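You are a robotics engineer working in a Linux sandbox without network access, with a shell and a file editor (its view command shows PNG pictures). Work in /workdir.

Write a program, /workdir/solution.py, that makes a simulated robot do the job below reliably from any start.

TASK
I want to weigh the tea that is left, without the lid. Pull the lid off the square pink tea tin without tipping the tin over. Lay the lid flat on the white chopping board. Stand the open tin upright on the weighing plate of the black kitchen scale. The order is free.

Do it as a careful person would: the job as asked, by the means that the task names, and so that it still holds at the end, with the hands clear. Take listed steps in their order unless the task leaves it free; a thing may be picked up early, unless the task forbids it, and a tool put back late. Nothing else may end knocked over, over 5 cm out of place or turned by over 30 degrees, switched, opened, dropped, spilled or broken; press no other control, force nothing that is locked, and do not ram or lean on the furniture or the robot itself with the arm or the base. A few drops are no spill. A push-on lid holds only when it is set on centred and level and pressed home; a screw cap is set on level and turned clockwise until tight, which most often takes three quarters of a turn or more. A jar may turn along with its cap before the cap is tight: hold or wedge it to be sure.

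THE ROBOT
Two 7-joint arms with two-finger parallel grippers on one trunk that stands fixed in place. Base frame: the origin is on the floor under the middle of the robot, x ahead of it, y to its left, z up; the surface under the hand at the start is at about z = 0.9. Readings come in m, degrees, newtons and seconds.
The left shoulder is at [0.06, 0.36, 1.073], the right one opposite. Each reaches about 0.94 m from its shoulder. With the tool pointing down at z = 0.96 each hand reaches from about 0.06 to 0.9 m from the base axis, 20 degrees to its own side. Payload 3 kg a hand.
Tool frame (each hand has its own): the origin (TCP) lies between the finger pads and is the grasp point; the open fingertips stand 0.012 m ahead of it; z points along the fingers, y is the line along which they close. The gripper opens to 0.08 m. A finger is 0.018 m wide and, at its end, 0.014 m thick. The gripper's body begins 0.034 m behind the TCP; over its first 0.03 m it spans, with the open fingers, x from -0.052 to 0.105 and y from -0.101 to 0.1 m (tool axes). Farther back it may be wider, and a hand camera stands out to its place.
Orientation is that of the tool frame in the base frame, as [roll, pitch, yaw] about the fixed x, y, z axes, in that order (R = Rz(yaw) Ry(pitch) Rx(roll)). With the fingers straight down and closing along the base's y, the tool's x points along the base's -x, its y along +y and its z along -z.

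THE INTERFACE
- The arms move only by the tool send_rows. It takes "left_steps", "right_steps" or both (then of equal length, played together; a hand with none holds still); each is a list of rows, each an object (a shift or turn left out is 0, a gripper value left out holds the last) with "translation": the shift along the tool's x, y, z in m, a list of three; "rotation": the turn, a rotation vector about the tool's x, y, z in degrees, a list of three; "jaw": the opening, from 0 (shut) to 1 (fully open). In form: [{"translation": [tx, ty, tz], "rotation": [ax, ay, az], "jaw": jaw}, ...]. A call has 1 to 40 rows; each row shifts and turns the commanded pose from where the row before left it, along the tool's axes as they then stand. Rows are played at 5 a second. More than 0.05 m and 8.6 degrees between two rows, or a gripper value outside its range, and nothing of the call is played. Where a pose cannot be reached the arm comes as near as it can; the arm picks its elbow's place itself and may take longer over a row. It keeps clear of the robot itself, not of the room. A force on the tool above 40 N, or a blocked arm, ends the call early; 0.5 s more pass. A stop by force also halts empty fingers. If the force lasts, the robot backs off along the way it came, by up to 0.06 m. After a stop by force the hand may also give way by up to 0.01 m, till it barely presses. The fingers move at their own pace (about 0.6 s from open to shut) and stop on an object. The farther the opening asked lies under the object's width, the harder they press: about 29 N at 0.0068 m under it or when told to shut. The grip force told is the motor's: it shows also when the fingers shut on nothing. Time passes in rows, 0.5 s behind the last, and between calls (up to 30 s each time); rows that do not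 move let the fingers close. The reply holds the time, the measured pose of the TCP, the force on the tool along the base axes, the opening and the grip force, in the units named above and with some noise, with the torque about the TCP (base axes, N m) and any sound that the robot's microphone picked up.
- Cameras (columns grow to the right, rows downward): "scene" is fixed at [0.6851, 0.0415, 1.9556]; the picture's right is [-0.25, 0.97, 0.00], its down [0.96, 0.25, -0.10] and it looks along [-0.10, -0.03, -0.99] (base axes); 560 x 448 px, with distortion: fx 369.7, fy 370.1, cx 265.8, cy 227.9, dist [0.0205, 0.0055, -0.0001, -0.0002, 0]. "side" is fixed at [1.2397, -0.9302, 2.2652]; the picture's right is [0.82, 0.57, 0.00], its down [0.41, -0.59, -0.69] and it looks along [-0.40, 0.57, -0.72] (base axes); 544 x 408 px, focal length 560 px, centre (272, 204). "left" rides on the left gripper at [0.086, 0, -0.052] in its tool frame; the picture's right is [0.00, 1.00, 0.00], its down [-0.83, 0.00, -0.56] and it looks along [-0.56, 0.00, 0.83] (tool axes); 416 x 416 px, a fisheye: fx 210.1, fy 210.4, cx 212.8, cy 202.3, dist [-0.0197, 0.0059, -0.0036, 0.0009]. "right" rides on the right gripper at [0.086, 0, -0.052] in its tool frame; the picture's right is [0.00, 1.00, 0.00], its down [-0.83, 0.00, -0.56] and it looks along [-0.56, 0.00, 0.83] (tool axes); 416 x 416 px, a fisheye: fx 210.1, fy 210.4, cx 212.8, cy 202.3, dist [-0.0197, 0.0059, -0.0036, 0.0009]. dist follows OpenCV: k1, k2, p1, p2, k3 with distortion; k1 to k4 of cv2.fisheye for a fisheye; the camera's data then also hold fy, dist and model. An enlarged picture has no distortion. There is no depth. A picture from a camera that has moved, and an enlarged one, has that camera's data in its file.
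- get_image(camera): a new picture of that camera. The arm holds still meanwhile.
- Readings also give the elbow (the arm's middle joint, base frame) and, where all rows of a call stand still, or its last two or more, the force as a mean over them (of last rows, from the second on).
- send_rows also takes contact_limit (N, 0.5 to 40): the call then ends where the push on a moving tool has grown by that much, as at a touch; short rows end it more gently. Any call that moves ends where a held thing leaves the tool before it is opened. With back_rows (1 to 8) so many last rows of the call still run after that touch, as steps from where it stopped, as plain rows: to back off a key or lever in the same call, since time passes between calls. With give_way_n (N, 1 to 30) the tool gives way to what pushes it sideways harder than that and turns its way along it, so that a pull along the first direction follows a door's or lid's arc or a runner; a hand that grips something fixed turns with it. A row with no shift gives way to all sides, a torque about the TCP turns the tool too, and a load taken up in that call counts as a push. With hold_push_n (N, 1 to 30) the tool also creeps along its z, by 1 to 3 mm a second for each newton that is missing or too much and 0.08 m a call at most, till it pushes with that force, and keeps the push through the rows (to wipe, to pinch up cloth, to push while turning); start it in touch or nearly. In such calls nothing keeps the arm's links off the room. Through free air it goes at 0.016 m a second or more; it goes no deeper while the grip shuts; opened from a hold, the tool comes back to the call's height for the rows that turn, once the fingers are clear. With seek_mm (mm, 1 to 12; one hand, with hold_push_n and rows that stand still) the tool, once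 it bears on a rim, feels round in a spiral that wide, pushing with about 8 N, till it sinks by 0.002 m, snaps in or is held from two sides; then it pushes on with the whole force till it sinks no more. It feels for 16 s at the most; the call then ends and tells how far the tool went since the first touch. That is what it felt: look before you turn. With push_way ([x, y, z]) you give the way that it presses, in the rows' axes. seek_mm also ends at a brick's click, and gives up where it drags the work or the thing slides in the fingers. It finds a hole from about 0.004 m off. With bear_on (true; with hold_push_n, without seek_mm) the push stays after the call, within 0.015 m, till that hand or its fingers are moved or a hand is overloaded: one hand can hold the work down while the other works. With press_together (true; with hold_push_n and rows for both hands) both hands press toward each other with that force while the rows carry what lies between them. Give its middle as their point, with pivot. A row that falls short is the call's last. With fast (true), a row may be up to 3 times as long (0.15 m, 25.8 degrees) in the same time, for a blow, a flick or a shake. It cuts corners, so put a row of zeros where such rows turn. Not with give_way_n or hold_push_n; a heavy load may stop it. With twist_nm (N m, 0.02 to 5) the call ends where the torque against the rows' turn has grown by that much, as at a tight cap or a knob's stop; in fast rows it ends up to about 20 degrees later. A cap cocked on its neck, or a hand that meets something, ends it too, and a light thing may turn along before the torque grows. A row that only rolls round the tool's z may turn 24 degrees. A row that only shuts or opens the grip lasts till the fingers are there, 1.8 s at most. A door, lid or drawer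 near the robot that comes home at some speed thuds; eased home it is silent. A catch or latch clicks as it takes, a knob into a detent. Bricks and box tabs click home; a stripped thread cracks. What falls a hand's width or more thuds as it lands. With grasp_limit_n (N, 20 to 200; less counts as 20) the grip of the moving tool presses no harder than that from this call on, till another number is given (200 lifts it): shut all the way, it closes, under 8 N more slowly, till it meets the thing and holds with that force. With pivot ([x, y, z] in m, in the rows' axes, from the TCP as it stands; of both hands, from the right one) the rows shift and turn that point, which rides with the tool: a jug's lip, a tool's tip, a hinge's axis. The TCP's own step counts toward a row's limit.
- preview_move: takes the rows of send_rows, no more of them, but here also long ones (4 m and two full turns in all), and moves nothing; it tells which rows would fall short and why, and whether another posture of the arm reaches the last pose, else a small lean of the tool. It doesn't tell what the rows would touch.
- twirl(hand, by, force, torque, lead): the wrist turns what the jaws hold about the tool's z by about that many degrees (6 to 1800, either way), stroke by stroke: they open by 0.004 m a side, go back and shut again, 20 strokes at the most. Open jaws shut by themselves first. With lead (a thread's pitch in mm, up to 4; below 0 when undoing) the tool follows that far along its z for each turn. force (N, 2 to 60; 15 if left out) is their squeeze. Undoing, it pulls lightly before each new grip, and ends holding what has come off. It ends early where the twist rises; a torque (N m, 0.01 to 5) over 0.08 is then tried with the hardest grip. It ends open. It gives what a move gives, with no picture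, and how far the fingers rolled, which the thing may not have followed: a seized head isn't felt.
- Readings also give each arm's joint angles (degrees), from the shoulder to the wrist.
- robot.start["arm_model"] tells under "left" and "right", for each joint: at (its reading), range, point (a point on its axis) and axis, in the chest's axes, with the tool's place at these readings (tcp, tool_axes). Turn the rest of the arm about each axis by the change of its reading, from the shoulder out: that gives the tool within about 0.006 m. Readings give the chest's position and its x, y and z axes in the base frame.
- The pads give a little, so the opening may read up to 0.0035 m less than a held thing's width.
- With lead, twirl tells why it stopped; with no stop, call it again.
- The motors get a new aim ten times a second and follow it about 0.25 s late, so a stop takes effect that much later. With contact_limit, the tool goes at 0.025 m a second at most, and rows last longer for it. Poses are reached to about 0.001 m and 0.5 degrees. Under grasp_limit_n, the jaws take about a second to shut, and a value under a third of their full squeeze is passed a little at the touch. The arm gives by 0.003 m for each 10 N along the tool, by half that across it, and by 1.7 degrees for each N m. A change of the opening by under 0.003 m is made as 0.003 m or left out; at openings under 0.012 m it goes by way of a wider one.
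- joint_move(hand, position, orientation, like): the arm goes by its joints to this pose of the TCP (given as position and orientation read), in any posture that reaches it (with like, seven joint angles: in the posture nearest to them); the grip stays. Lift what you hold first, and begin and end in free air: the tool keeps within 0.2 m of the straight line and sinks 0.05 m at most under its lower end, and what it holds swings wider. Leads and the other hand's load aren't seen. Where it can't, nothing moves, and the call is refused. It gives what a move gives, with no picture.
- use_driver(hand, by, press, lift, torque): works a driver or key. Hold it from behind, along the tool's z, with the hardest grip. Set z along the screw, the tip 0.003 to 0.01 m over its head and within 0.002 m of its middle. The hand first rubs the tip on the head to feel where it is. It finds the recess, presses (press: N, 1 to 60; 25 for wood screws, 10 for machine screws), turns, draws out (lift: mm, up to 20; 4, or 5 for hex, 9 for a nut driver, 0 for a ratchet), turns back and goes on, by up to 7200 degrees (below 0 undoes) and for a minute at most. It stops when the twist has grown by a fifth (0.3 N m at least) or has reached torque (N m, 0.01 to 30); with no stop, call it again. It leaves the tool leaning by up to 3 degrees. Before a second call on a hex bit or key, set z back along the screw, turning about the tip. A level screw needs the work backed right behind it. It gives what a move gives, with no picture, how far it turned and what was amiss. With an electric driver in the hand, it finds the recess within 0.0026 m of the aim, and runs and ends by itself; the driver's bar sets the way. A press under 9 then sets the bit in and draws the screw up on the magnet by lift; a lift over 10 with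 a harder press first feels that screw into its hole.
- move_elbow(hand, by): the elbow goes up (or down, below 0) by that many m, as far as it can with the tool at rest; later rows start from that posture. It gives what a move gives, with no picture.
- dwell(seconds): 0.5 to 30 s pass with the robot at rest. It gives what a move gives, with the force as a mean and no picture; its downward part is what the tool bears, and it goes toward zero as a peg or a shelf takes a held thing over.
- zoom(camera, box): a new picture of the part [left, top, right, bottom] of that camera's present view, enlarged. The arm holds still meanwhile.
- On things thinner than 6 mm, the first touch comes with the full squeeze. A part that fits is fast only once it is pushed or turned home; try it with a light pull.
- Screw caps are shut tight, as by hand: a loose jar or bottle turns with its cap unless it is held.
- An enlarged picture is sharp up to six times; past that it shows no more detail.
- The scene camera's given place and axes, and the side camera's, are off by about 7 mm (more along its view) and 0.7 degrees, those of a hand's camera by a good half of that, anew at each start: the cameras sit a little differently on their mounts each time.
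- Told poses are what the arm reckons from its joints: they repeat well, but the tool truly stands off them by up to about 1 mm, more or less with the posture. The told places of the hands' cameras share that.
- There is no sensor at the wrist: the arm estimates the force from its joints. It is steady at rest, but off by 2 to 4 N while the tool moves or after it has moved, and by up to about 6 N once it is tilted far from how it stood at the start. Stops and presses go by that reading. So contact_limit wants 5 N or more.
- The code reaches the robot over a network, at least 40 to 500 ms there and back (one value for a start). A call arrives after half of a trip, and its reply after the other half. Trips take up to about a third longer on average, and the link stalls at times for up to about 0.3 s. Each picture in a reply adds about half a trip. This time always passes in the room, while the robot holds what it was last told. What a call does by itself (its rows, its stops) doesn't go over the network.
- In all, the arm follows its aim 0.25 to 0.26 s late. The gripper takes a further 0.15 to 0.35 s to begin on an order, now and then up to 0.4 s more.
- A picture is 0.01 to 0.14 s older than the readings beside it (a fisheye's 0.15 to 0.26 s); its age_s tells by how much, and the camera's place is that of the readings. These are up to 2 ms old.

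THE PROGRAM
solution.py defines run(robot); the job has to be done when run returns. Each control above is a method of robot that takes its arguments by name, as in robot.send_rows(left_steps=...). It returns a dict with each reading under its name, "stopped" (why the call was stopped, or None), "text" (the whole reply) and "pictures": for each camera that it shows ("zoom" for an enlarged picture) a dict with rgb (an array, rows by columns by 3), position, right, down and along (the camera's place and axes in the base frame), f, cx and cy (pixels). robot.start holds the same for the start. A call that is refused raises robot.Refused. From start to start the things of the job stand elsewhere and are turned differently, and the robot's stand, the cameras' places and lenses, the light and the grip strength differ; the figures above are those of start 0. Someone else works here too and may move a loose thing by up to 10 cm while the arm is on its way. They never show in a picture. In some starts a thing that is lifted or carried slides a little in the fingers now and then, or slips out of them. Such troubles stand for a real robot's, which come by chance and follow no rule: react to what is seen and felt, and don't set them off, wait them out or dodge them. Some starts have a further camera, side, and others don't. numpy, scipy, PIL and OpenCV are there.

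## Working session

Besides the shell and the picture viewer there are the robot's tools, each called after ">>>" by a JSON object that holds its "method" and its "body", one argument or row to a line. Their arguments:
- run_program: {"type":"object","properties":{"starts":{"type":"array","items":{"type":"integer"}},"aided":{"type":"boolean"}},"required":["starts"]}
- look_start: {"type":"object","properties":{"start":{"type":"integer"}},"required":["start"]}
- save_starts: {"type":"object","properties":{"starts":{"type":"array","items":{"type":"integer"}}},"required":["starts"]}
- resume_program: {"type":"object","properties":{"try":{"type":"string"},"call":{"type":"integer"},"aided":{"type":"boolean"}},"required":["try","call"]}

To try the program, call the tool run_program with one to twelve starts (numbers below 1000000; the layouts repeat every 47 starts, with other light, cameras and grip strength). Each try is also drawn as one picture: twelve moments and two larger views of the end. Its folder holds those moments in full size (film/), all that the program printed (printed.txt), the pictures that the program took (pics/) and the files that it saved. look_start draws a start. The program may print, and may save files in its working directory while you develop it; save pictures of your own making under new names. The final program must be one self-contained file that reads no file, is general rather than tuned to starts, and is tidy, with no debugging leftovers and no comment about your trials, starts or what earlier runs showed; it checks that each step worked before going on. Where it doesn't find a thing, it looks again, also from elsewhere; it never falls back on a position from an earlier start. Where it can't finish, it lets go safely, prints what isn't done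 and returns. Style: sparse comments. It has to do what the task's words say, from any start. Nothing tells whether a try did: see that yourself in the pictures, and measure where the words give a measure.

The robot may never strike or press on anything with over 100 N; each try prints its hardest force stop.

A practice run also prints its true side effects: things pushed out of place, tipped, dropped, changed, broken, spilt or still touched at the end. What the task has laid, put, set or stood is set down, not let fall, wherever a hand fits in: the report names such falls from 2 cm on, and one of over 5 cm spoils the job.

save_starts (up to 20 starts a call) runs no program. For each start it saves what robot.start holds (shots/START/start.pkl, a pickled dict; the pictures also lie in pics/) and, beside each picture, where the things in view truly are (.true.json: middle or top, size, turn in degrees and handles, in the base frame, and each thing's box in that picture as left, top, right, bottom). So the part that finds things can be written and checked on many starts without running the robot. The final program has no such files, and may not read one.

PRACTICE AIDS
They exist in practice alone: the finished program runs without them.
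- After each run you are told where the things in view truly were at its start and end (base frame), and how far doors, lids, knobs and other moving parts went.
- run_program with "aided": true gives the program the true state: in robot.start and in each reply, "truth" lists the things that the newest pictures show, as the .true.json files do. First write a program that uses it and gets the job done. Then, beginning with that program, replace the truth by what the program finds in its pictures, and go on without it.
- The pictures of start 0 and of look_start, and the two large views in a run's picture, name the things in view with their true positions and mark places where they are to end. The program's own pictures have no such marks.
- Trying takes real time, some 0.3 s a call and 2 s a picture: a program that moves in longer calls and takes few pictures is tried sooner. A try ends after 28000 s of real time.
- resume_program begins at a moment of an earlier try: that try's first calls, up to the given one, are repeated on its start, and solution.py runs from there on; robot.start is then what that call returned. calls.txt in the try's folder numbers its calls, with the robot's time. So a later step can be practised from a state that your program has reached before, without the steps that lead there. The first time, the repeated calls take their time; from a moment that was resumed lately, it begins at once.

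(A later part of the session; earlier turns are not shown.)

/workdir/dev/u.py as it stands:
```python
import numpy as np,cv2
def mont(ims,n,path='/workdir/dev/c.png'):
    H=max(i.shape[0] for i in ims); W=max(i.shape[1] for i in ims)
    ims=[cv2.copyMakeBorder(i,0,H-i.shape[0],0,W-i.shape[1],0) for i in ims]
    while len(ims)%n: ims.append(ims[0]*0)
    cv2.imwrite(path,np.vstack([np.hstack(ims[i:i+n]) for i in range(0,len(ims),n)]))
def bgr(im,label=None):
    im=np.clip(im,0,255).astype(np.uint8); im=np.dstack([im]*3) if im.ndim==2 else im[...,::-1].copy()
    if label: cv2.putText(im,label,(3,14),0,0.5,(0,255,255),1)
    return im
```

```bash
cd /workdir; ls; ls dev runs; wc -l dev/main.py; sed -n 1,420p dev/main.py
```

```text
dev
pics
runs
shots
solution.py
start0
dev:
bias.py
c.png
collect.py
crop.py
ds.py
e1.py
e2.py
e3.py
e4.py
e5.py
e6.py
e7.py
k2.py
kin.py
last.sh
lib.py
lib2.py
m1.png
m2.png
main.py
main_013.py
meas.py
mont.py
mounts.pkl
moved.py
pics.py
pv.py
rep.py
showkeep.py
summ.py
t0.py
t1.py
t2.py
t3.py
t4.py
t5.py
t6.py
t7.py
t8.py
u.py
v1.py
v2.py
v3.py
wrap.py
x1.py
x2.py
x3.py

runs:
002_start0
003_start0
004_start0
005_start0
006_start0
007_start1
007_start2
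007_start3
007_start4
008_start2
008_start3
009_start5
009_start6
010_start5
010_start6
011_start10
011_start11
011_start12
011_start13
011_start14
011_start15
011_start16
011_start17
011_start19
011_start7
011_start8
011_start9
012_start5
012_start6
013_start11
013_start2
013_start3
013_start7
014_start49
015_start12
015_start14
015_start15
015_start17
015_start19
015_start4
015_start6
015_start9
016_start47
016_start49
016_start51
016_start56
016_start62
016_start66
017_start47
017_start51
017_start56
017_start66
018_start56
018_start66
019_start51
019_start53
019_start56
019_start66
923 dev/main.py
"""Pulls the lid off the tea tin, stands the tin on the scale and lays the lid on the chopping board.

The right hand takes the lid by its top plate, which only just fits the jaws, so both hand cameras
are first calibrated on the counter's pattern. The left hand holds and carries the tin from the side.
"""
import itertools
from collections import namedtuple

import cv2
import numpy as np
from scipy import fft
from scipy.ndimage import gaussian_filter
from scipy.optimize import least_squares
from scipy.spatial.transform import Rotation

UP = np.array([0.0, 0.0, 1.0])
COUNTER, BOARD_TOP, SCALE_TOP = 0.900, 0.912, 0.918
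TIN_HEIGHT, TIN_BEAD, CLOSED_TOP = 0.113, 0.094, 1.016
LID_HEIGHT = 0.018
RESTING_TOPS = CLOSED_TOP, COUNTER + LID_HEIGHT, BOARD_TOP + LID_HEIGHT
PLATE_OFFSET = 0.018                       # the weighing plate lies behind the scale's middle
ENTRY = 0.19                               # from just before the scale to the plate's middle
LID_GRIP = 0.0095                          # TCP over the lid's top
TIN_GRIP = np.array([-0.010, 0.0, 0.071])  # TCP from the tin's foot: ahead, left, up
OPEN, NARROW, SPREAD = 0.08, 0.03, 0.07    # jaw openings; the last two for gripping from inside
REACH = 0.76

Shape = namedtuple('Shape', 'length width radius shade step')
Found = namedtuple('Found', 'centre yaw score')
Tin = namedtuple('Tin', 'foot axes score')


class Unfinished(Exception):
    pass


# ---------------------------------------------------------------- geometry

def turn(vector):
    return Rotation.from_rotvec(vector, degrees=True).as_matrix()


def spin(yaw):
    return turn([0, 0, yaw])


def downward(yaw, pitch=0, roll=0):
    """Tool axes with the fingers pointing down."""
    return spin(yaw) @ turn([0, pitch, 0]) @ turn([roll, 0, 0]) @ np.diag([-1.0, 1.0, -1.0])


def sideways(heading, dip=0):
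    """Tool axes with the fingers pointing along a heading and the camera on top."""
    return spin(heading) @ turn([0, dip, 0]) @ np.array([[0, 0, 1.0], [0, -1, 0], [1, 0, 0]])


def heading_of(vector):
    return np.degrees(np.arctan2(vector[1], vector[0]))


def squared_to(yaw, near):
    """The yaw nearest to another that a square can't tell from this one."""
    return near + (yaw - near + 45) % 90 - 45


def at_height(point, z):
    return np.array([point[0], point[1], z])


def apart(a, b):
    return np.hypot(a[0] - b[0], a[1] - b[1])


def clearance(point, thing, shape):
    """How far a point lies outside a thing's rectangle; below 0 inside."""
    beyond = np.abs((point - thing.centre) @ spin(thing.yaw))[:2] - np.array(shape[:2]) / 2
    return np.linalg.norm(np.maximum(beyond, 0)) + min(beyond.max(), 0)


def lean(tin):
    return np.degrees(np.arccos(min(tin.axes[2, 2], 1)))


def lowest(tin):
    return tin.foot[2] - 0.037 * np.abs(tin.axes[2, :2]).sum()


def grid(low, high, step, z):
    x, y = np.meshgrid(np.arange(low[0], high[0], step), np.arange(low[1], high[1], step), indexing='ij')
    return np.dstack([x, y, np.full_like(x, z)])


def outline(length, width, radius, spacing):
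    """Points round a rounded rectangle, with their outward normals."""
    points, normals = [], []
    half = np.array([length, width]) / 2 - radius
    for quarter, corner in enumerate([(1, 1), (-1, 1), (-1, -1), (1, -1)]):
        angles = np.pi / 2 * (quarter + np.linspace(0, 1, int(1.57 * radius / spacing) + 2))
        arc = np.column_stack([np.cos(angles), np.sin(angles)])
        arc, normal, run = arc[:-1], arc[-1], 2 * half[quarter % 2]
        along = np.linspace(0, run, int(run / spacing) + 1)[:-1, None] * [-normal[1], normal[0]]
        points += [half * corner + radius * arc, half * corner + radius * normal + along]
        normals += [arc, np.tile(normal, (len(along), 1))]
    return [np.pad(np.vstack(a), ((0, 0), (0, 1))) for a in (points, normals)]


# ---------------------------------------------------------------- cameras

class View:
    """A picture with its camera; mount is a correction (mm, degrees) in the camera's axes."""

    def __init__(self, picture, mount=np.zeros(6)):
        self.rgb = picture['rgb'].astype(np.float32)
        self.fisheye = picture.get('model') == 'fisheye'
        self.dist = picture.get('dist', np.zeros(5))
        self.focal = np.array([picture['f'], picture.get('fy', picture['f'])])
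        self.middle = np.array([picture['cx'], picture['cy']])
        self.told = np.array(picture['position']), np.column_stack([picture[k] for k in ('right', 'down', 'along')])
        self.place, self.axes = self.mounted(mount)

    def mounted(self, mount):
        place, axes = self.told
        return place + axes @ mount[:3] / 1000, axes @ turn(mount[3:])

    def project(self, points):
        local = (points - self.place) @ self.axes
        xy, z, k = local[..., :2], local[..., 2:], self.dist
        if self.fisheye:
            r = np.maximum(np.linalg.norm(xy, axis=-1, keepdims=True), 1e-9)
            a = np.minimum(np.arctan2(r, z), 1.5)
            xy = xy / r * a * np.polyval([k[3], k[2], k[1], k[0], 1], a * a)
        else:
            xy = np.clip(xy / np.maximum(z, 1e-3), -1.2, 1.2)
            xy = xy * np.polyval([k[4], k[1], k[0], 1], np.sum(xy * xy, -1, keepdims=True))
        return self.middle + self.focal * xy

    def shows(self, pixels, fingers=True):
        """Which pixels show the room, rather than nothing or the hand itself."""
        u, v = pixels[..., 0], pixels[..., 1]
        rows, columns = self.rgb.shape[:2]
        inside = (u > 1) & (v > 1) & (u < columns - 2) & (v < rows - 2)
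        if not self.fisheye:
            return inside
        u, v = np.abs(u - self.middle[0]), v - self.middle[1]
        finger = fingers & (u > 62) & (v > 42 + np.maximum(u - 115, 0) * 0.8)
        return inside & (np.hypot(u, v) < 208) & (v < 135 - 0.0012 * u * u) & ~finger

    def sample(self, image, points):
        pixels = self.project(points).astype(np.float32)
        return cv2.remap(image, pixels, None, cv2.INTER_LINEAR), self.shows(pixels)


def speckle(view, points):
    """The counter's pattern as seen from above, freed of the lighting."""
    grey, seen = view.sample(np.log(view.rgb.mean(2) + 12), points)
    offset = view.place - points
    seen &= np.linalg.norm(offset[..., :2], axis=2) < 1.3 * offset[..., 2]
    return cv2.GaussianBlur(grey, (0, 0), 1) - cv2.GaussianBlur(grey, (0, 0), 5), seen


def matches(first, second, reach, step=0.002, half=14):
    """Pairs of counter points, one by each view, that show the same patch."""
    points = grid((0.35, -0.7), (1.15, 0.7), step, COUNTER)
    (a, in_a), (b, in_b) = speckle(first, points), speckle(second, points)
    both = cv2.erode((in_a & in_b).astype(np.uint8), np.ones((2 * half + 1,) * 2, np.uint8))
    wide, pairs = half + reach, []
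    for i, j in itertools.product(*[range(wide, n - wide, 10) for n in a.shape]):
        if not both[i, j]:
            continue
        patch = a[i - half:i + half + 1, j - half:j + half + 1]
        score = cv2.matchTemplate(b[i - wide:i + wide + 1, j - wide:j + wide + 1], patch, cv2.TM_CCOEFF_NORMED)
        m, n = np.unravel_index(score.argmax(), score.shape)
        if score[m, n] < 0.7 or not (0 < m < 2 * reach and 0 < n < 2 * reach):
            continue
        peak = score[m - 1:m + 2, n - 1:n + 2]
        slope = np.array([peak[2, 1] - peak[0, 1], peak[1, 2] - peak[1, 0]]) / 2
        mixed = (peak[0, 0] + peak[2, 2] - peak[0, 2] - peak[2, 0]) / 4
        bend = -np.array([[np.diff(peak[:, 1], 2)[0], mixed], [mixed, np.diff(peak[1], 2)[0]]])
        if np.linalg.eigvalsh(bend)[0] > 0.04:
            shift = np.array([m, n]) - reach + np.linalg.solve(bend, slope)
            pairs.append([points[i, j], points[i, j] + np.append(shift * step, 0)])
    return np.array(pairs).reshape(-1, 2, 3)


def find_mount(pictures):
    """The correction that makes a hand camera's views of the counter agree, and how many patches then do."""
    def landing(view, rays, guess):
        place, axes = view.mounted(guess)
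        rays = rays @ axes.T
        return place[:2] + rays[:, :2] * (COUNTER - place[2]) / rays[:, 2:]

    def gaps(guess):
        return 1000 * np.vstack([landing(*a, guess) - landing(*b, guess) for a, b in sightings])

    mount = np.zeros(6)
    for reach, tolerances in ((12, (4, 1, 0.5)), (3, (0.5,))):
        sightings = []
        for pair in itertools.combinations([View(p, mount) for p in pictures], 2):
            points = matches(*pair, reach)
            sightings.append([(v, (points[:, i] - v.place) @ v.axes) for i, v in enumerate(pair)])
        for tolerance in tolerances:
            mount = least_squares(lambda g: np.append(gaps(g), g / [8, 8, 8, 1, 1, 1]), mount,
                                  loss='cauchy', f_scale=tolerance).x
    return mount, np.sum(np.linalg.norm(gaps(mount), axis=1) < 1)


# ---------------------------------------------------------------- finding things

def pinkness(rgb):
    return (rgb[..., 0] + rgb[..., 2] - 2 * rgb[..., 1]) / (rgb.sum(2) + 60)


def lightness(rgb):
    return np.log(rgb.mean(2) + 12) / 3


def darkness(rgb):
    return -lightness(rgb)


LID = Shape(0.076, 0.076, 0.015, pinkness, 0.002)
BOARD = Shape(0.30, 0.20, 0.002, lightness, 0.003)
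SCALE = Shape(0.22, 0.17, 0.018, darkness, 0.003)


def slopes(image, blur):
    image = cv2.GaussianBlur(image, (0, 0), blur)
    return np.gradient(image, axis=0) + 1j * np.gradient(image, axis=1)


def find_shape(view, shape, z, low, high, yaws):
    """The best place for a flat shape at height z; the score is the share of its outline that shows."""
    margin = np.hypot(shape.length, shape.width) / 2 + shape.step
    points = grid(np.subtract(low, margin), np.add(high, margin), shape.step, z)
    plan, seen = view.sample(shape.shade(view.rgb), points)
    slope = slopes(plan, 1)
    field = fft.fft2(seen * slope / np.hypot(np.abs(slope), 0.008), [fft.next_fast_len(n) for n in plan.shape])
    rim, normals = outline(*shape[:3], shape.step)
    edge = int(margin / shape.step)
    best = Found(None, 0, -1)
    for yaw in yaws:
        kernel = np.zeros_like(field)
        cells = np.round(rim @ spin(-yaw) / shape.step).astype(int)
        np.add.at(kernel, (cells[:, 0], cells[:, 1]), -normals @ spin(-yaw) @ [1, 1j, 0] / len(rim))
        score = fft.ifft2(field * fft.fft2(kernel).conj()).real
        score = score[edge:plan.shape[0] - edge, edge:plan.shape[1] - edge]
        i, j = np.unravel_index(score.argmax(), score.shape)
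        if score[i, j] > best.score:
            best = Found(points[i + edge, j + edge], yaw, score[i, j])
    return best


def find_board(view):
    return find_shape(view, BOARD, BOARD_TOP, (0.35, -0.15), (0.8, 0.5), range(0, 180, 3))


def find_scale(view):
    return find_shape(view, SCALE, SCALE_TOP, (0.6, -0.1), (1.05, 0.45), range(-60, 61, 2))


def find_lid(view, heights, low, high):
    return max((find_shape(view, LID, z, low, high, range(0, 90, 6)) for z in heights), key=lambda f: f.score)


def measure_lid(view, lid):
    """Fits the lid's outline closely, in a view from above; its apparent size gives its height."""
    centre, yaw = lid.centre, lid.yaw
    pink = view.rgb @ np.float32([1, -2, 1])
    for reach in (0.008, 0.004, 0.003, 0.003):
        rim, normals = [a @ spin(-yaw) for a in outline(*LID[:3], 0.002)]
        offsets = np.linspace(-reach, reach, 41)
        across, _ = view.sample(pink, centre + rim[:, None] + offsets[:, None] * normals[:, None])
        fall = -gaussian_filter(across, 1.5, order=(0, 1), mode=('wrap', 'nearest'))
        weight = np.maximum(fall - 0.6 * fall.max(1, keepdims=True), 0) + 1e-9
        gaps = weight @ offsets / weight.sum(1)
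        terms = np.column_stack([normals[:, :2], np.cross(rim, normals)[:, 2], np.ones(len(rim))])
        fit = least_squares(lambda p: 1000 * (terms @ p - gaps), np.zeros(4), loss='cauchy', f_scale=130 * reach)
        dx, dy, twist, growth = fit.x
        centre = view.place + (centre + [dx, dy, 0] - view.place) / (1 + 2 * growth / LID.width)
        yaw += np.degrees(twist)
    return Found(centre, yaw, np.mean(np.abs(fit.fun) < 0.8))


def tin_edges():
    """Points on the open tin's edges: place, tangent, wall normal and kind (0 rim, 1 ring, 2 flank)."""
    ring, normals = outline(0.073, 0.073, 0.015, 0.008)
    along, up, one = np.cross(UP, normals), np.tile(UP, (len(ring), 1)), np.ones(len(ring))
    rounded = np.abs(normals).max(1) < 0.99
    parts = [(ring + up * TIN_HEIGHT, along, normals, 0 * one)]
    parts += [[a[::2] for a in (ring + up * z, along, normals, one)] for z in (0.002, TIN_BEAD)]
    parts += [[a[rounded] for a in (ring + up * z, up, normals, 2 * one)] for z in (0.02, 0.05, 0.08)]
    return [np.concatenate(a) for a in zip(*parts)]


def edge_field(view, blur):
    """The direction of the edges at each pixel, with doubled angles so that light and dark count alike."""
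    slope = np.dstack([slopes(np.log(view.rgb[..., c] + 15), 0.8) for c in range(3)])
    strength = gaussian_filter((np.abs(slope) ** 2).mean(2), blur)
    return gaussian_filter((slope ** 2).mean(2), blur) / (strength + 0.035 ** 2 / blur)


def fit_tin(views, guess, spread, count=3000):
    """Searches round a guess for the open tin's pose; spread is in m and degrees, in the tin's axes."""
    points, tangents, normals, kind = tin_edges()

    def poses(shifts):
        axes = guess.axes @ turn(shifts[:, 3:])
        return guess.foot + (TIN_HEIGHT * UP + shifts[:, :3]) @ guess.axes.T - TIN_HEIGHT * axes[..., 2], axes

    def rate(shifts, view, field):
        feet, axes = poses(shifts)
        axes = axes.transpose(0, 2, 1)
        places = feet[:, None] + points @ axes
        sight = view.place - places
        facing = np.sum(normals @ axes * sight, 2) / np.linalg.norm(sight, axis=2)
        weight = np.select([kind == 0, kind == 1], [1, facing > 0.1], np.maximum(1 - np.abs(facing) / 0.3, 0))
        pixels = view.project(places)
        way = (view.project(places + 0.001 * tangents @ axes) - pixels) @ [1j, 1] + 1e-9
        seen = view.shows(pixels, fingers=False)
        u, v = np.moveaxis(np.round(pixels * seen[..., None]).astype(int), 2, 0)
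        match = -(field[v, u] * way.conj() / way).real
        return np.sum(weight * seen * match, 1) / np.sum(weight * (seen | (kind == 0)), 1)

    random = np.random.default_rng(0)
    shifts = random.normal(size=(count, 6)) * spread
    for blur, sizes in ((3, (200, 150, 100)), (2, (80, 60, 40)), (1, (30, 20, 15, 10))):
        fields = [edge_field(view, blur) for view in views]
        for size in sizes:
            score = np.mean([rate(shifts, *pair) for pair in zip(views, fields)], 0)
            score -= 0.004 * np.sum((shifts / spread) ** 2, 1)
            best = shifts[np.argsort(-score)[:size]]
            a, b, c = best[random.integers(size, size=(3, count // 4))]
            shifts = np.vstack([best, a + (b - c) * random.uniform(0, 0.7, (len(a), 1))])
    feet, axes = poses(best[:1])
    return Tin(feet[0], axes[0], score.max())


# ---------------------------------------------------------------- the hands

SIDE_GATE = np.array([0.55, 0.45, 1.2]), sideways(-40, 30)  # where the left hand turns between level and down


class Hand:
    def __init__(self, robot, readings, name, side, lookouts):
        self.robot, self.readings, self.name, self.lookouts = robot, readings, name, lookouts
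        self.shoulder = (0.06, 0.36 * side)
        self.lid_yaw = -90 * side
        self.mount = np.zeros(6)
        self.aim = 0.0
        self.target = self.position, self.axes

    @property
    def position(self):
        return np.array(self.readings[self.name + '_position'])

    @property
    def axes(self):
        return Rotation.from_euler('xyz', self.readings[self.name + '_orientation'], degrees=True).as_matrix()

    @property
    def width(self):
        return self.readings[self.name + '_grip_width']

    @property
    def holds(self):
        if 0.0705 < self.width < 0.0795:
            return self.readings[self.name + '_finger_force'] > 5
        return NARROW + 0.01 < self.width < SPREAD - 0.01

    def reaches(self, point):
        return apart(point, self.shoulder) < REACH

    def send(self, rows, **limits):
        reply = self.robot.send_rows(**{self.name + '_steps': rows}, **limits)
        self.readings.update(reply)
        if reply['stopped']:
            self.target = self.position, self.axes
        return reply['stopped']

    def move(self, position, axes=None, speed=0.2, touch=None):
        """Goes in a straight line; False where a touch or a slip ended the move."""
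        start, now = self.target
        shift = position - start
        twist = np.zeros(3) if axes is None else Rotation.from_matrix(now.T @ axes).as_rotvec(degrees=True)
        count = int(max(np.linalg.norm(shift) / speed, np.linalg.norm(twist) / (15 + 120 * speed)) / 0.2) + 1
        count = min(count, 38)
        rows = []
        for share in np.ones(count) / count if touch else np.r_[0.5, np.ones(count - 1), 0.5, 0] / count:
            rows.append({'translation': (share * shift @ now).tolist(), 'rotation': (share * twist).tolist()})
            now = now @ turn(share * twist)
        stopped = self.send(rows, contact_limit=touch) if touch else self.send(rows)
        # The commanded pose isn't told: the readings scatter round it, and reckoning alone drifts off it.
        trust = 1 if stopped or np.linalg.norm(self.position - position) > 0.004 else 0.5
        off = Rotation.from_matrix(now.T @ self.axes).as_rotvec(degrees=True)
        self.target = position + trust * (self.position - position), now @ turn(trust * off)
        slipped = stopped and 'left the tool' in stopped
        if slipped and self.name + ' hand' not in stopped:
            return self.move(position, axes, speed, touch)
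        if stopped and not (touch or slipped):
            raise Unfinished(f'the {self.name} arm was stopped on its way')
        return not stopped

    def shift(self, by, **how):
        return self.move(self.target[0] + by, **how)

    def travel(self, position, axes):
        """Goes up first and down last, so that the way across is clear."""
        top = max(self.position[2], position[2])
        if self.position[2] < min(top, 1.1) - 0.005:
            self.move(at_height(self.position, min(top, 1.1)))
        self.move(at_height(position, min(top, max(position[2], 1.1))), axes)
        if self.position[2] > position[2] + 0.005:
            self.move(position, axes)

    def set_down(self, drop):
        """Lowers what it holds till that touches, which is expected after the given drop."""
        expected = self.position[2] - drop
        if drop > 0.02:
            self.move(at_height(self.position, expected + 0.016), speed=0.15)
        for _ in range(3):
```

```bash
cd /workdir; sed -n 420,923p dev/main.py
```

```text
        for _ in range(3):
            if not self.holds:
                return
            self.move(at_height(self.position, expected - 0.02), speed=0.01, touch=5)
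            if self.position[2] < expected + 0.005:
                return

    def feel_side(self):
        """Presses down a little more: 1 or -1 where only the -y or the +y finger bears, else 0."""
        before = np.array(self.readings[self.name + '_moment'])
        self.shift(-0.0025 * UP)
        twist = (self.readings[self.name + '_moment'] - before) @ self.axes[:, 0]
        return np.sign(twist) if abs(twist) > 0.07 else 0

    def jaws(self, width):
        self.send([{'jaw': width / OPEN}])

    def let_go(self):
        self.jaws(NARROW if self.holds and self.width < SPREAD else OPEN)

    def picture(self):
        return self.robot.get_image(camera=self.name)['pictures'][self.name]

    def look(self):
        return View(self.picture(), self.mount)

    def go_to_lookout(self, index, shift=0.0):
        position, axes = self.lookouts[index]
        self.travel(np.add(position, shift), axes)

    def look_around(self):
        for index in range(len(self.lookouts)):
            self.go_to_lookout(index)
            yield self.look()

    def calibrate(self):
        pictures = [self.robot.start['pictures'][self.name]]
        for shift in (0.0, (0.04, -0.05, -0.02)):
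            for index in reversed(range(len(self.lookouts))):
                self.go_to_lookout(index, shift)
                pictures.append(self.picture())
            self.mount, agreed = find_mount(pictures)
            if agreed > 100:
                return
        raise Unfinished(f'the {self.name} camera could not be calibrated')

    def park(self):
        if abs(self.axes[2, 2]) < 0.7:
            self.move(*SIDE_GATE)
        rest = np.array([0.5, 1.2 * self.shoulder[1], 1.25])
        if np.linalg.norm(self.position - rest) > 0.01:
            self.travel(rest, downward(0))

    def withdraw(self):
        """Sets down whatever it still holds, lets go and gets out of the way."""
        if self.holds:
            self.move(at_height(self.position, COUNTER + 0.02), speed=0.02, touch=6)
        self.let_go()
        if self.position[2] < 1.1:
            self.shift(-0.075 * self.axes[:, 2], speed=0.05)
        self.park()


# ---------------------------------------------------------------- the job

def resting_top(lid):
    """The exact height of the lid's top where it is seen to lie flat on the tin, counter or board; else None."""
    return next((top for top in RESTING_TOPS if abs(top - lid.centre[2]) < 0.003), None)


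def first_seen(find, views, last, name):
    """Looks until a thing shows; one that stays hidden counts as still where it last showed."""
    for view in views:
        thing = find(view)
        if thing.score > 0.75:
            return thing
        if last and thing.score > 0.55 and apart(thing.centre, last.centre) < 0.015:
            return last
    if not last:
        raise Unfinished(f'the {name} was not found')
    return last


class Job:
    def __init__(self, robot):
        self.robot = robot
        readings = dict(robot.start)
        self.left = Hand(robot, readings, 'left', 1, [
            ((0.58, 0.2, 1.3), downward(0, 12)), ((0.7, 0.25, 1.17), downward(-20, -15)),
            ((0.55, 0.3, 1.2), downward(-70, 0, -25))])
        self.right = Hand(robot, readings, 'right', -1, [
            ((0.54, -0.2, 1.25), downward(95, -10)), ((0.52, -0.3, 1.2), downward(45, -15)),
            ((0.58, -0.33, 1.17), downward(-10, -10))])
        self.board = self.scale = self.lid = self.hold = None

    @property
    def plate(self):
        return self.scale.centre + PLATE_OFFSET * spin(self.scale.yaw)[:, 0]

    def fixed_view(self):
        return View(self.robot.get_image(camera='scene')['pictures']['scene'])

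    def views(self, hand):
        yield from hand.look_around()
        yield self.fixed_view()

    def survey(self):
        for_board, for_scale = itertools.tee(self.views(self.left))
        self.board = first_seen(find_board, for_board, self.board, 'chopping board')
        self.scale = first_seen(find_scale, for_scale, self.scale, 'scale')

    # -- the lid

    def spot_lid(self, hand, centre, yaw, heights):
        """Looks for the lid from straight above a place, where it shows no glare."""
        axes = downward(yaw)
        hand.travel(at_height(centre - 0.075 * axes[:, 0], max(centre[2] + 0.115, 1.06)), axes)
        view = hand.look()
        return view, find_lid(view, heights, centre[:2] - 0.12, centre[:2] + 0.12)

    def view_lid(self, hand, lid):
        """Measures the lid closely; None if it isn't there."""
        yaw = hand.lid_yaw
        for _ in range(3):
            yaw = squared_to(lid.yaw, yaw)
            view, lid = self.spot_lid(hand, lid.centre, yaw, [lid.centre[2]])
            if lid.score < 0.55:
                return None
            lid = measure_lid(view, lid)
            lid = lid._replace(yaw=squared_to(lid.yaw, yaw))
            if not COUNTER < lid.centre[2] < CLOSED_TOP + 0.04:
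                return None
            if lid.score > 0.6 and apart(lid.centre, view.place) < 0.028 and abs(lid.yaw - yaw) < 15:
                return lid
        return None

    def seek_lid(self, hand, heights):
        """Looks for the lid where it was last, and then from elsewhere."""
        def guesses():
            if self.lid:
                yield self.lid
            for view in self.views(hand):
                guess = find_lid(view, heights, (0.33, -0.62), (self.scale.centre[0] - 0.05, 0.5))
                if guess.score > 0.55 and hand.reaches(guess.centre):
                    yield guess

        for guess in guesses():
            lid = self.view_lid(hand, guess)
            if lid:
                self.lid = lid
                return lid
        raise Unfinished('the lid was not found')

    def take_lid(self, hand, heights, offset=0.0):
        """Lowers the open jaws round the lid's top plate; where a fingertip lands on it, aims anew."""
        for attempt in range(10):
            lid = self.seek_lid(hand, heights) if attempt else self.lid
            flat = resting_top(lid)
            if not flat and lid.centre[2] < CLOSED_TOP - 0.05 and self.reach_into_lid(hand, lid):
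                return
            axes = downward(lid.yaw)
            spot = at_height(lid.centre, flat or lid.centre[2]) + axes @ [offset, hand.aim, 0]
            hand.travel(spot + 0.027 * UP, axes)
            hand.move(spot + 0.022 * UP, axes)
            if hand.move(spot - 0.003 * UP, axes, speed=0.01, touch=6):
                continue
            landed = (hand.position - lid.centre) @ axes[:, 1]
            too_high = spot[2] + LID_GRIP + (0.0012 if flat else 0.006)
            side = hand.feel_side() if hand.position[2] > too_high else 0
            if not side or hand.position[2] < too_high:
                hand.jaws(0.068)
                if hand.holds:
                    return
                hand.jaws(OPEN)
            hand.aim = np.clip(landed - 0.0014 * (side or (-1) ** attempt), -0.005, 0.005)
        raise Unfinished('the lid could not be gripped')

    def reach_into_lid(self, hand, lid):
        """Spreads the fingers inside a lid that lies open side up; False where they meet its top instead."""
        hand.jaws(NARROW)
        hand.travel(lid.centre + 0.03 * UP, downward(lid.yaw))
        hand.move(lid.centre - 0.02 * UP, speed=0.015, touch=6)
        if hand.position[2] < lid.centre[2]:
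            hand.jaws(SPREAD)
            if hand.holds:
                return True
        hand.move(lid.centre + 0.03 * UP)
        hand.jaws(OPEN)
        return False

    def release_lid(self, hand, top):
        """Sets down what the hand still holds by the lid, with the lid's top at that height, and lets go."""
        if hand.holds:
            hand.set_down(hand.position[2] - LID_GRIP - top)
        hand.let_go()
        self.lid = Found(at_height(hand.position, top), heading_of(hand.axes[:, 0]), 1)
        hand.shift(0.02 * UP, speed=0.05)

    def bring_tin(self):
        """Moves the closed tin to a clear spot that both hands reach, square to the robot."""
        hand = self.right
        lid = self.seek_lid(hand, [CLOSED_TOP])
        spot = np.array([np.median([lid.centre[0], self.board.centre[0], self.plate[0] - 0.285]), -0.19, 0])
        while clearance(spot, self.board, BOARD) < 0.09:
            spot[1] -= 0.01
        for _ in range(5):
            if apart(lid.centre, spot) < 0.02 and abs(squared_to(lid.yaw, 0)) < 6:
                return
            self.take_lid(hand, [CLOSED_TOP])
            if hand.shift(0.016 * UP, speed=0.03):
                hand.move(at_height(spot, hand.position[2]), downward(hand.lid_yaw), speed=0.08)
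            self.release_lid(hand, CLOSED_TOP)
            lid = self.seek_lid(hand, [CLOSED_TOP])
        raise Unfinished('the tin could not be brought within reach of both hands')

    def steady_tin(self, tin):
        """Grips the tin from the side while the right hand holds it by the lid; False if either hold fails."""
        self.survey()
        before = tin.foot - 0.2 * tin.axes[:, 0] + 0.2 * UP, sideways(heading_of(tin.axes[:, 0]), 25)
        self.left.move(*before)
        self.face_tin(tin)
        if self.right.holds and self.grip_tin(tin):
            return True
        self.left.move(*before)
        self.left.go_to_lookout(0)
        return False

    def pull_lid(self):
        left, right = self.left, self.right
        offset = 0.012  # keeps the two hands apart
        for _ in range(5):
            self.take_lid(right, [CLOSED_TOP], offset)
            away = at_height(right.axes[:, 0], 0)
            tin = Tin(at_height(right.position - offset * away, COUNTER), spin(heading_of(away)), 1)
            if not left.holds and not self.steady_tin(tin):
                right.jaws(OPEN)
                self.seek_lid(right, [CLOSED_TOP])
                continue
            over_tin = self.lid
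            if self.lift_lid_aside(away):
                right.set_down(right.position[2] - LID_GRIP - COUNTER - LID_HEIGHT)
                self.lid = over_tin._replace(centre=at_height(right.position, COUNTER + LID_HEIGHT))
                return
            self.release_lid(right, CLOSED_TOP)
            _, self.lid = self.spot_lid(right, over_tin.centre, over_tin.yaw, CLOSED_TOP + np.array([0.005, 0.028]))
            if self.lid.score < 0.6:
                self.lid = None
                right.go_to_lookout(1)
                return
            if (self.lid.centre - over_tin.centre) @ away > 0.006:
                self.nudge_lid(over_tin, away)
            self.seek_lid(right, [CLOSED_TOP])
        raise Unfinished('the lid did not come off')

    def lift_lid_aside(self, away):
        """Pulls the lid up and takes it clear of the tin; False if it slipped or is still caught."""
        hand = self.right
        start = hand.position
        if not hand.shift(0.028 * UP, speed=0.015):
            return False
        if 'pop' not in hand.readings['text'] and not hand.shift(0.01 * away, speed=0.025, touch=8):
            return False
        return hand.move(at_height(start + 0.12 * away, hand.position[2]), speed=0.24) and hand.holds

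    def nudge_lid(self, seat, away):
        """Pushes a lid that hangs askew on the rim back over the tin."""
        hand, tip = self.right, at_height(seat.centre, CLOSED_TOP - 0.012)
        hand.jaws(0)
        hand.travel(tip + 0.1 * away, downward(seat.yaw, -20))
        hand.move(tip + 0.052 * away, speed=0.015, touch=6)
        hand.shift(0.02 * away, speed=0.05)
        hand.move(tip + 0.08 * away + 0.1 * UP, downward(seat.yaw))
        hand.jaws(OPEN)

    def lay_lid(self):
        low, hand = [COUNTER + LID_HEIGHT + 0.006], self.right
        for _ in range(7):
            along = spin(self.board.yaw)[:, 0]
            spots = [s for s in (self.board.centre, self.board.centre - 0.045 * along) if hand.reaches(s)]
            if not hand.holds:
                hand.jaws(OPEN)
                lid = self.seek_lid(hand, low)
                if not spots and hand is self.right and self.left.reaches(lid.centre):
                    hand.park()
                    hand = self.left
                    continue
                self.take_lid(hand, low)
            spot, top = (spots[0], BOARD_TOP) if spots else (self.handover_spot(), COUNTER)
            yaw = squared_to(self.board.yaw, hand.lid_yaw)
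            if hand.move(at_height(hand.position, BOARD_TOP + LID_HEIGHT + LID_GRIP + 0.01), speed=0.05):
                hand.move(at_height(spot, hand.position[2]), downward(yaw), speed=0.08)
            self.release_lid(hand, top + LID_HEIGHT)
            if self.lid_lies_on_board(hand):
                return
        raise Unfinished('the lid could not be laid on the board')

    def handover_spot(self):
        """A place on the counter from which the left hand can take the lid on."""
        spot = self.board.centre.copy()
        while clearance(spot, self.board, BOARD) < 0.07 or not self.right.reaches(spot):
            spot[1] -= 0.01
        return spot

    def lid_lies_on_board(self, hand):
        hand.travel(at_height(hand.position, 1.2), downward(hand.lid_yaw))
        view = hand.look()
        board = find_board(view)
        if board.score > 0.75:
            self.board = board
        near = self.lid.centre[:2]
        lid = find_lid(view, [BOARD_TOP + LID_HEIGHT], near - 0.15, near + 0.15)
        if lid.score < 0.6:
            return False
        self.lid = lid
        return clearance(lid.centre, self.board, BOARD) < -0.06

    # -- the open tin

    def grip_pose(self, tin):
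        """The fingers lie along the tin's sides and point level, also where the tin leans."""
        near = heading_of(self.left.axes[:, 2])
        faces = [sign * tin.axes[:, i] for i in (0, 1) for sign in (1, -1)]
        across = max(faces, key=lambda face: -face @ spin(near)[:, 1])
        ahead = np.cross(UP, across) / np.hypot(*across[:2])
        position = tin.foot + TIN_GRIP[0] * ahead + TIN_GRIP[2] * tin.axes[:, 2]
        position[2] = max(position[2], COUNTER + TIN_GRIP[2])
        return position, np.column_stack([np.cross(across, ahead), across, ahead])

    def face_tin(self, tin):
        position, axes = self.grip_pose(tin)
        self.left.move(position - 0.08 * axes[:, 2], axes, speed=0.1)

    def grip_tin(self, tin):
        hand = self.left
        position, axes = self.grip_pose(tin)
        hand.move(position, axes, speed=0.025, touch=7)
        if np.linalg.norm(hand.position - position) < 0.012:
            hand.jaws(0)
            if hand.holds and hand.width < 0.077:
                self.hold = Tin((tin.foot - hand.position) @ hand.axes, hand.axes.T @ tin.axes, 1)
                return True
        self.let_go_of_tin()
        return False

    def let_go_of_tin(self):
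        self.left.jaws(OPEN)
        self.left.shift(-0.075 * self.left.axes[:, 2], speed=0.05)

    def held_tin(self):
        """Where the tin is if it still sits in the fingers as it last did."""
        hand = self.left
        return Tin(hand.position + hand.axes @ self.hold.foot, hand.axes @ self.hold.axes, 1)

    def check_hold(self):
        """Measures how the tin sits in the fingers now; None if they have lost it."""
        hand, guess = self.left, self.held_tin()
        if not hand.holds:
            return None
        view = hand.look()
        fallen = guess._replace(foot=at_height(guess.foot + 0.006 * hand.axes[:, 2], COUNTER + 0.008))
        tin = max(fit_tin([view], guess, np.array([0.004, 0.002, 0.004, 2, 3, 3]), 1200),
                  fit_tin([view], fallen, np.array([0.01, 0.003, 0.008, 4, 6, 5])), key=lambda t: t.score)
        if tin.score < 0.5:
            return guess
        self.hold = Tin((tin.foot - hand.position) @ hand.axes, hand.axes.T @ tin.axes, 1)
        return tin

    def see_tin(self, guess):
        """Finds the tin, let go of, from low down and from higher up."""
        hand = self.left
        start, heading, views = hand.position, heading_of(hand.axes[:, 2]), [hand.look()]
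        for back, rise, dip in ((0.05, 0.08, 20), (0.08, 0.15, 30)):
            hand.move(start - back * spin(heading)[:, 0] + rise * UP, sideways(heading, dip), speed=0.1)
            views.append(hand.look())
            tin = fit_tin(views, guess, np.array([0.02, 0.02, 0.008, 9, 9, 15]) * (len(views) - 1), 6000)
            if tin.score > 0.55 and lean(tin) < 30:
                return tin
        raise Unfinished('the open tin was not found standing')

    def retake_tin(self, tin):
        for _ in range(3):
            self.face_tin(tin)
            closer = fit_tin([self.left.look()], tin, np.array([0.002, 0.002, 0.002, 1, 1, 2]), 1200)
            if closer.score > 0.5 and self.grip_tin(tin):
                return
            tin = self.see_tin(tin)
        raise Unfinished('the open tin could not be gripped')

    def ground(self, point):
        """The height of the level surface round a point; None near an edge or on the scale."""
        from_board = clearance(point, self.board, BOARD)
        if clearance(point, self.scale, SCALE) < 0.055 or -0.035 < from_board < 0.055:
            return None
        return BOARD_TOP if from_board < 0 else COUNTER

    def check_scale(self):
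        """Makes sure that the scale is where it was, with the right hand's camera if the fixed one can't."""
        seen = find_scale(self.fixed_view())
        if seen.score > 0.68 and apart(seen.centre, self.scale.centre) < 0.03:
            return
        hand = self.right
        if hand.holds:
            self.release_lid(hand, COUNTER + LID_HEIGHT)
        hand.travel(at_height(hand.position, 1.3), hand.axes)
        for x in (0.66, 0.72):
            hand.move(np.array([x, -0.1, 1.3]), downward(55, -5))
            seen = find_scale(hand.look())
            if seen.score > 0.7:
                self.scale = seen
                break
        hand.park()

    def next_stop(self, tin, slid):
        """Where the tin's foot goes next, and whether that is on the way in over the scale's front."""
        entry = self.plate - ENTRY * spin(self.scale.yaw)[:, 0]
        past, beside, _ = (tin.foot - entry) @ spin(self.scale.yaw)
        if slid and clearance(tin.foot, self.scale, SCALE) > 0.055:
            return self.board.centre, False
        if past > -0.015 and abs(beside) < 0.015 + 0.3 * max(past, 0):
            return self.plate, True
        return entry, False

    def carry_tin(self):
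        """Carries the tin low, checking the grip after each short stretch; False if it needs a new grip.

        It enters over the middle of the scale's front, clear of the button.
        """
        hand, checked = self.left, False
        for _ in range(60):
            tin = self.check_hold()
            if not tin:
                return False
            slid = np.linalg.norm(hand.position - self.grip_pose(tin)[0]) > 0.008 or lean(tin) > 6
            if slid and self.ground(tin.foot):
                hand.set_down(lowest(tin) - self.ground(tin.foot))
                return False
            goal, entering = self.next_stop(tin, slid)
            if entering and not checked:
                self.check_scale()
                checked = True
                continue
            rest = apart(tin.foot, goal)
            if entering and rest < 0.008:
                hand.set_down(lowest(tin) - SCALE_TOP)
                return True
            rise = (SCALE_TOP if clearance(tin.foot, self.scale, SCALE) < 0.1 else BOARD_TOP) + 0.009 - lowest(tin)
            if rise > 0.004:
                hand.shift(rise * UP, speed=0.04)
                continue
            stretch = min(rest, 0.03 if entering else 0.04)
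            foot = tin.foot + at_height(goal - tin.foot, 0) * stretch / max(rest, 1e-6) + rise * UP
            heading = np.interp(apart(foot, self.plate), (0, ENTRY, 0.5), (-40, -50, -90))
            now = heading_of(hand.axes[:, 2])
            axes = sideways(np.clip(heading, now - 8, now + 8))
            hand.move(foot - axes @ self.hold.foot, axes, speed=0.05)
        raise Unfinished('the tin did not get to the scale')

    def stand_tin(self):
        hand = self.left
        for _ in range(10):
            arrived = self.carry_tin()
            guess = self.held_tin()
            self.let_go_of_tin()
            tin = self.see_tin(guess._replace(axes=spin(heading_of(hand.axes[:, 2]))))
            if arrived:
                back = hand.position, hand.axes
                hand.park()
                self.survey()
                hand.park()
                if lean(tin) < 6 and apart(tin.foot, self.plate) < 0.025:
                    return
                hand.move(*SIDE_GATE)
                hand.move(*back)
            self.retake_tin(tin)
        raise Unfinished('the tin did not come to stand there')

    def open_tin(self):
        self.left.calibrate()
        self.survey()
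        self.right.calibrate()
        self.bring_tin()
        self.pull_lid()


def run(robot):
    job = Job(robot)

    def attempt(step, what):
        try:
            step()
        except (Unfinished, robot.Refused) as trouble:
            print(f'Not done: {what}; {trouble}.')
            return False
        return True

    done = attempt(job.open_tin, 'pulling the lid off, and so laying it on the board and weighing the tin')
    if done:
        done = attempt(job.stand_tin, 'standing the tin on the weighing plate')
        done &= attempt(job.left.withdraw, 'taking the left hand away')
        done &= attempt(job.lay_lid, 'laying the lid on the board')
    for hand in (job.right, job.left):
        done &= attempt(hand.withdraw, f'taking the {hand.name} hand away')
    if done:
        print('Done: the open tin stands on the scale and the lid lies on the board.')
```

```bash
cd /workdir; cat dev/wrap.py; cat dev/rep.py; cat dev/moved.py; cat dev/pv.py
```

```text
# ======== development wrapper ========
import pickle, sys, traceback
_run = run
_log = None
_known = {}
_DATA = []
def _f(a, n=3): return np.round(np.array(a, float), n).tolist()
def _who():
    f = sys._getframe(2); names = []
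    while f:
        if isinstance(f.f_locals.get('self'), Job) and f.f_code.co_name[0] != '<': names.append(f.f_code.co_name)
        f = f.f_back
    return '/'.join(names[::-1][-3:])
def _note(*a): print(*a, file=_log, flush=True)
class _Robot:
    def __init__(s, r):
        s.r = r; s.start = r.start; s.Refused = r.Refused; s.last = r.start; s.truth(r.start); s.hook = None
    def truth(s, r):
        for x in r.get('truth') or []: _known[x['name'] + ('_top' if 'top' in x else '')] = x
    def send_rows(s, **k):
        r = s.r.send_rows(**k); s.truth(r); s.last = r
        h = 'left' if 'left_steps' in k else 'right'; rows = k[h + '_steps']
        extra = [x[:60] for x in r['text'].split('\n') if not x.startswith(('left', 'right', 'chest', 'time', 'stopped', 'stops so'))]
        rel = ''
        for n in ('tea tin', 'lid'):
            if n in _known:
                d = (np.array(_known[n]['centre']) - r[h + '_position']) @ Rotation.from_euler('xyz', r[h + '_orientation'], degrees=True).as_matrix()
                if np.linalg.norm(d) < 0.06 and (n == 'lid') == (abs(abs(r[h + '_orientation'][0]) - 180) < 20 and abs(r[h + '_orientation'][1]) < 30): rel += f" {n}{_f(d * 1000, 1)}t{_known[n]['tilt']}"
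        st = r['stopped'] or ''
        _note(f"{r['time_s']:.1f} {_who()} {h[0]} {'J' if 'jaw' in rows[0] else ''}{_f(r[h + '_position'], 4)} w{r[h + '_grip_width']}{rel}", 'touch' if 'as much as' in st and 'other arm' not in st else st[:110], extra or '')
        return r
    def get_image(s, camera):
        r = s.r.get_image(camera=camera); s.truth(r)
        _DATA.append(dict(tag=_who(), cam=camera, pic=r['pictures'][camera], known=dict(_known), t=s.last['time_s']))
        return r
def _traced(name, show):
    fn = globals()[name]
    def g(*a, **k):
        out = fn(*a, **k); _note('   ', name, f'#{len(_DATA) - 1}', show(out)); return out
    globals()[name] = g
def _err(name, p):
    return f" err{_f((p - _known[name].get('top', _known[name].get('centre'))) * 1000, 1)}" if name in _known else ''
_traced('find_mount', lambda o: f'{_f(o[0], 2)} {o[1]}')
for _n, _t in (('find_board', 'chopping board_top'), ('find_scale', 'kitchen scale'), ('find_lid', 'lid'), ('measure_lid', 'lid')):
    _traced(_n, lambda o, t=_t: f'{_f(o.centre, 4)} yaw{o.yaw:.1f} s{o.score:.2f}' + _err(t, o.centre - (0.009 * UP if t != 'chopping board_top' else 0)))
_traced('fit_tin', lambda o: f'{_f(o.foot)} lean{lean(o):.0f} s{o.score:.2f}' + _err('tea tin', o.foot + 0.0563 * o.axes[:, 2]))
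def run(robot):
    global _log
    _log = open('log.txt', 'w')
    try: _run(_Robot(robot))
    except Exception: traceback.print_exc(file=sys.stdout)
    finally: pickle.dump(_DATA, open('data.pkl', 'wb'))
import sys,glob,re
for d in sorted(glob.glob(f'/workdir/runs/{sys.argv[1]}_start*'),key=lambda d:int(d.split('start')[1])):
    L=open(d+'/log.txt').read().split('\n')
    g=lambda p:[l for l in L if re.search(p,l)]
    tl=g(r'take_lid [rl] \[.*touch'); 
    offs=[(re.search(r'lid\[(.*?)\]',l).group(1).split(', ')[1:] if 'lid[' in l else '?') for l in tl]
    sc=lambda n:[re.search(r' s(\S+)',l).group(1) for l in g(n)]
    print(d.split('/')[-1],open(d+'/printed.txt').read().strip()[:150 if 'Done:' not in open(d+'/printed.txt').read() else 4],'| touches',' '.join('/'.join(o) for o in offs),'| grips',len(g(r'take_lid [rl] J.*w0.07[67]')),'lidslips',len(g('left the tool')),'regrips',len(g('retake_tin/grip_tin l J')),'\n   board',*sc('find_board'),'scale',*sc('find_scale'),'mount',*[l.split()[-1] for l in g('find_mount')],'minfit',min(sc('fit_tin') or ['-']), 'stops',[l[:60] for l in g('stopped') if 'left the tool' not in l])
import sys,glob,pickle,numpy as np
for d in sorted(glob.glob(f'/workdir/runs/{sys.argv[1]}_start*')):
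    D=pickle.load(open(d+'/data.pkl','rb'))
    out=[]
    for n in ('tea tin','lid','chopping board','kitchen scale','deep china bowl'):
        P=[(x['t'],x['tag'].split('/')[-1],np.array(x['known'][n]['centre'])) for x in D if n in x['known']]
        for a,b in zip(P,P[1:]):
            if np.linalg.norm(a[2]-b[2])>0.012 and (n not in('tea tin','lid') or (b[0]<45 and len(out)<1)): out.append((n,a[0],b[0],b[1],(b[2]-a[2]).round(3).tolist()))
    print(d[-11:],out)
import pickle,sys
from u import *
ims=[]
for a in sys.argv[1:]:
    run,idx=a.split(':'); d=pickle.load(open(f'/workdir/runs/{run}/data.pkl','rb'))
    for i in eval(f'[{idx}]'):
        x=d[i]; im=x['pic']['rgb']
        if im.shape[1]>416: im=cv2.resize(im,(416,333))
        ims.append(bgr(im,f"{run[4:]} #{i} {x['tag'].split('/')[-1]}"))
mont(ims,4)
```

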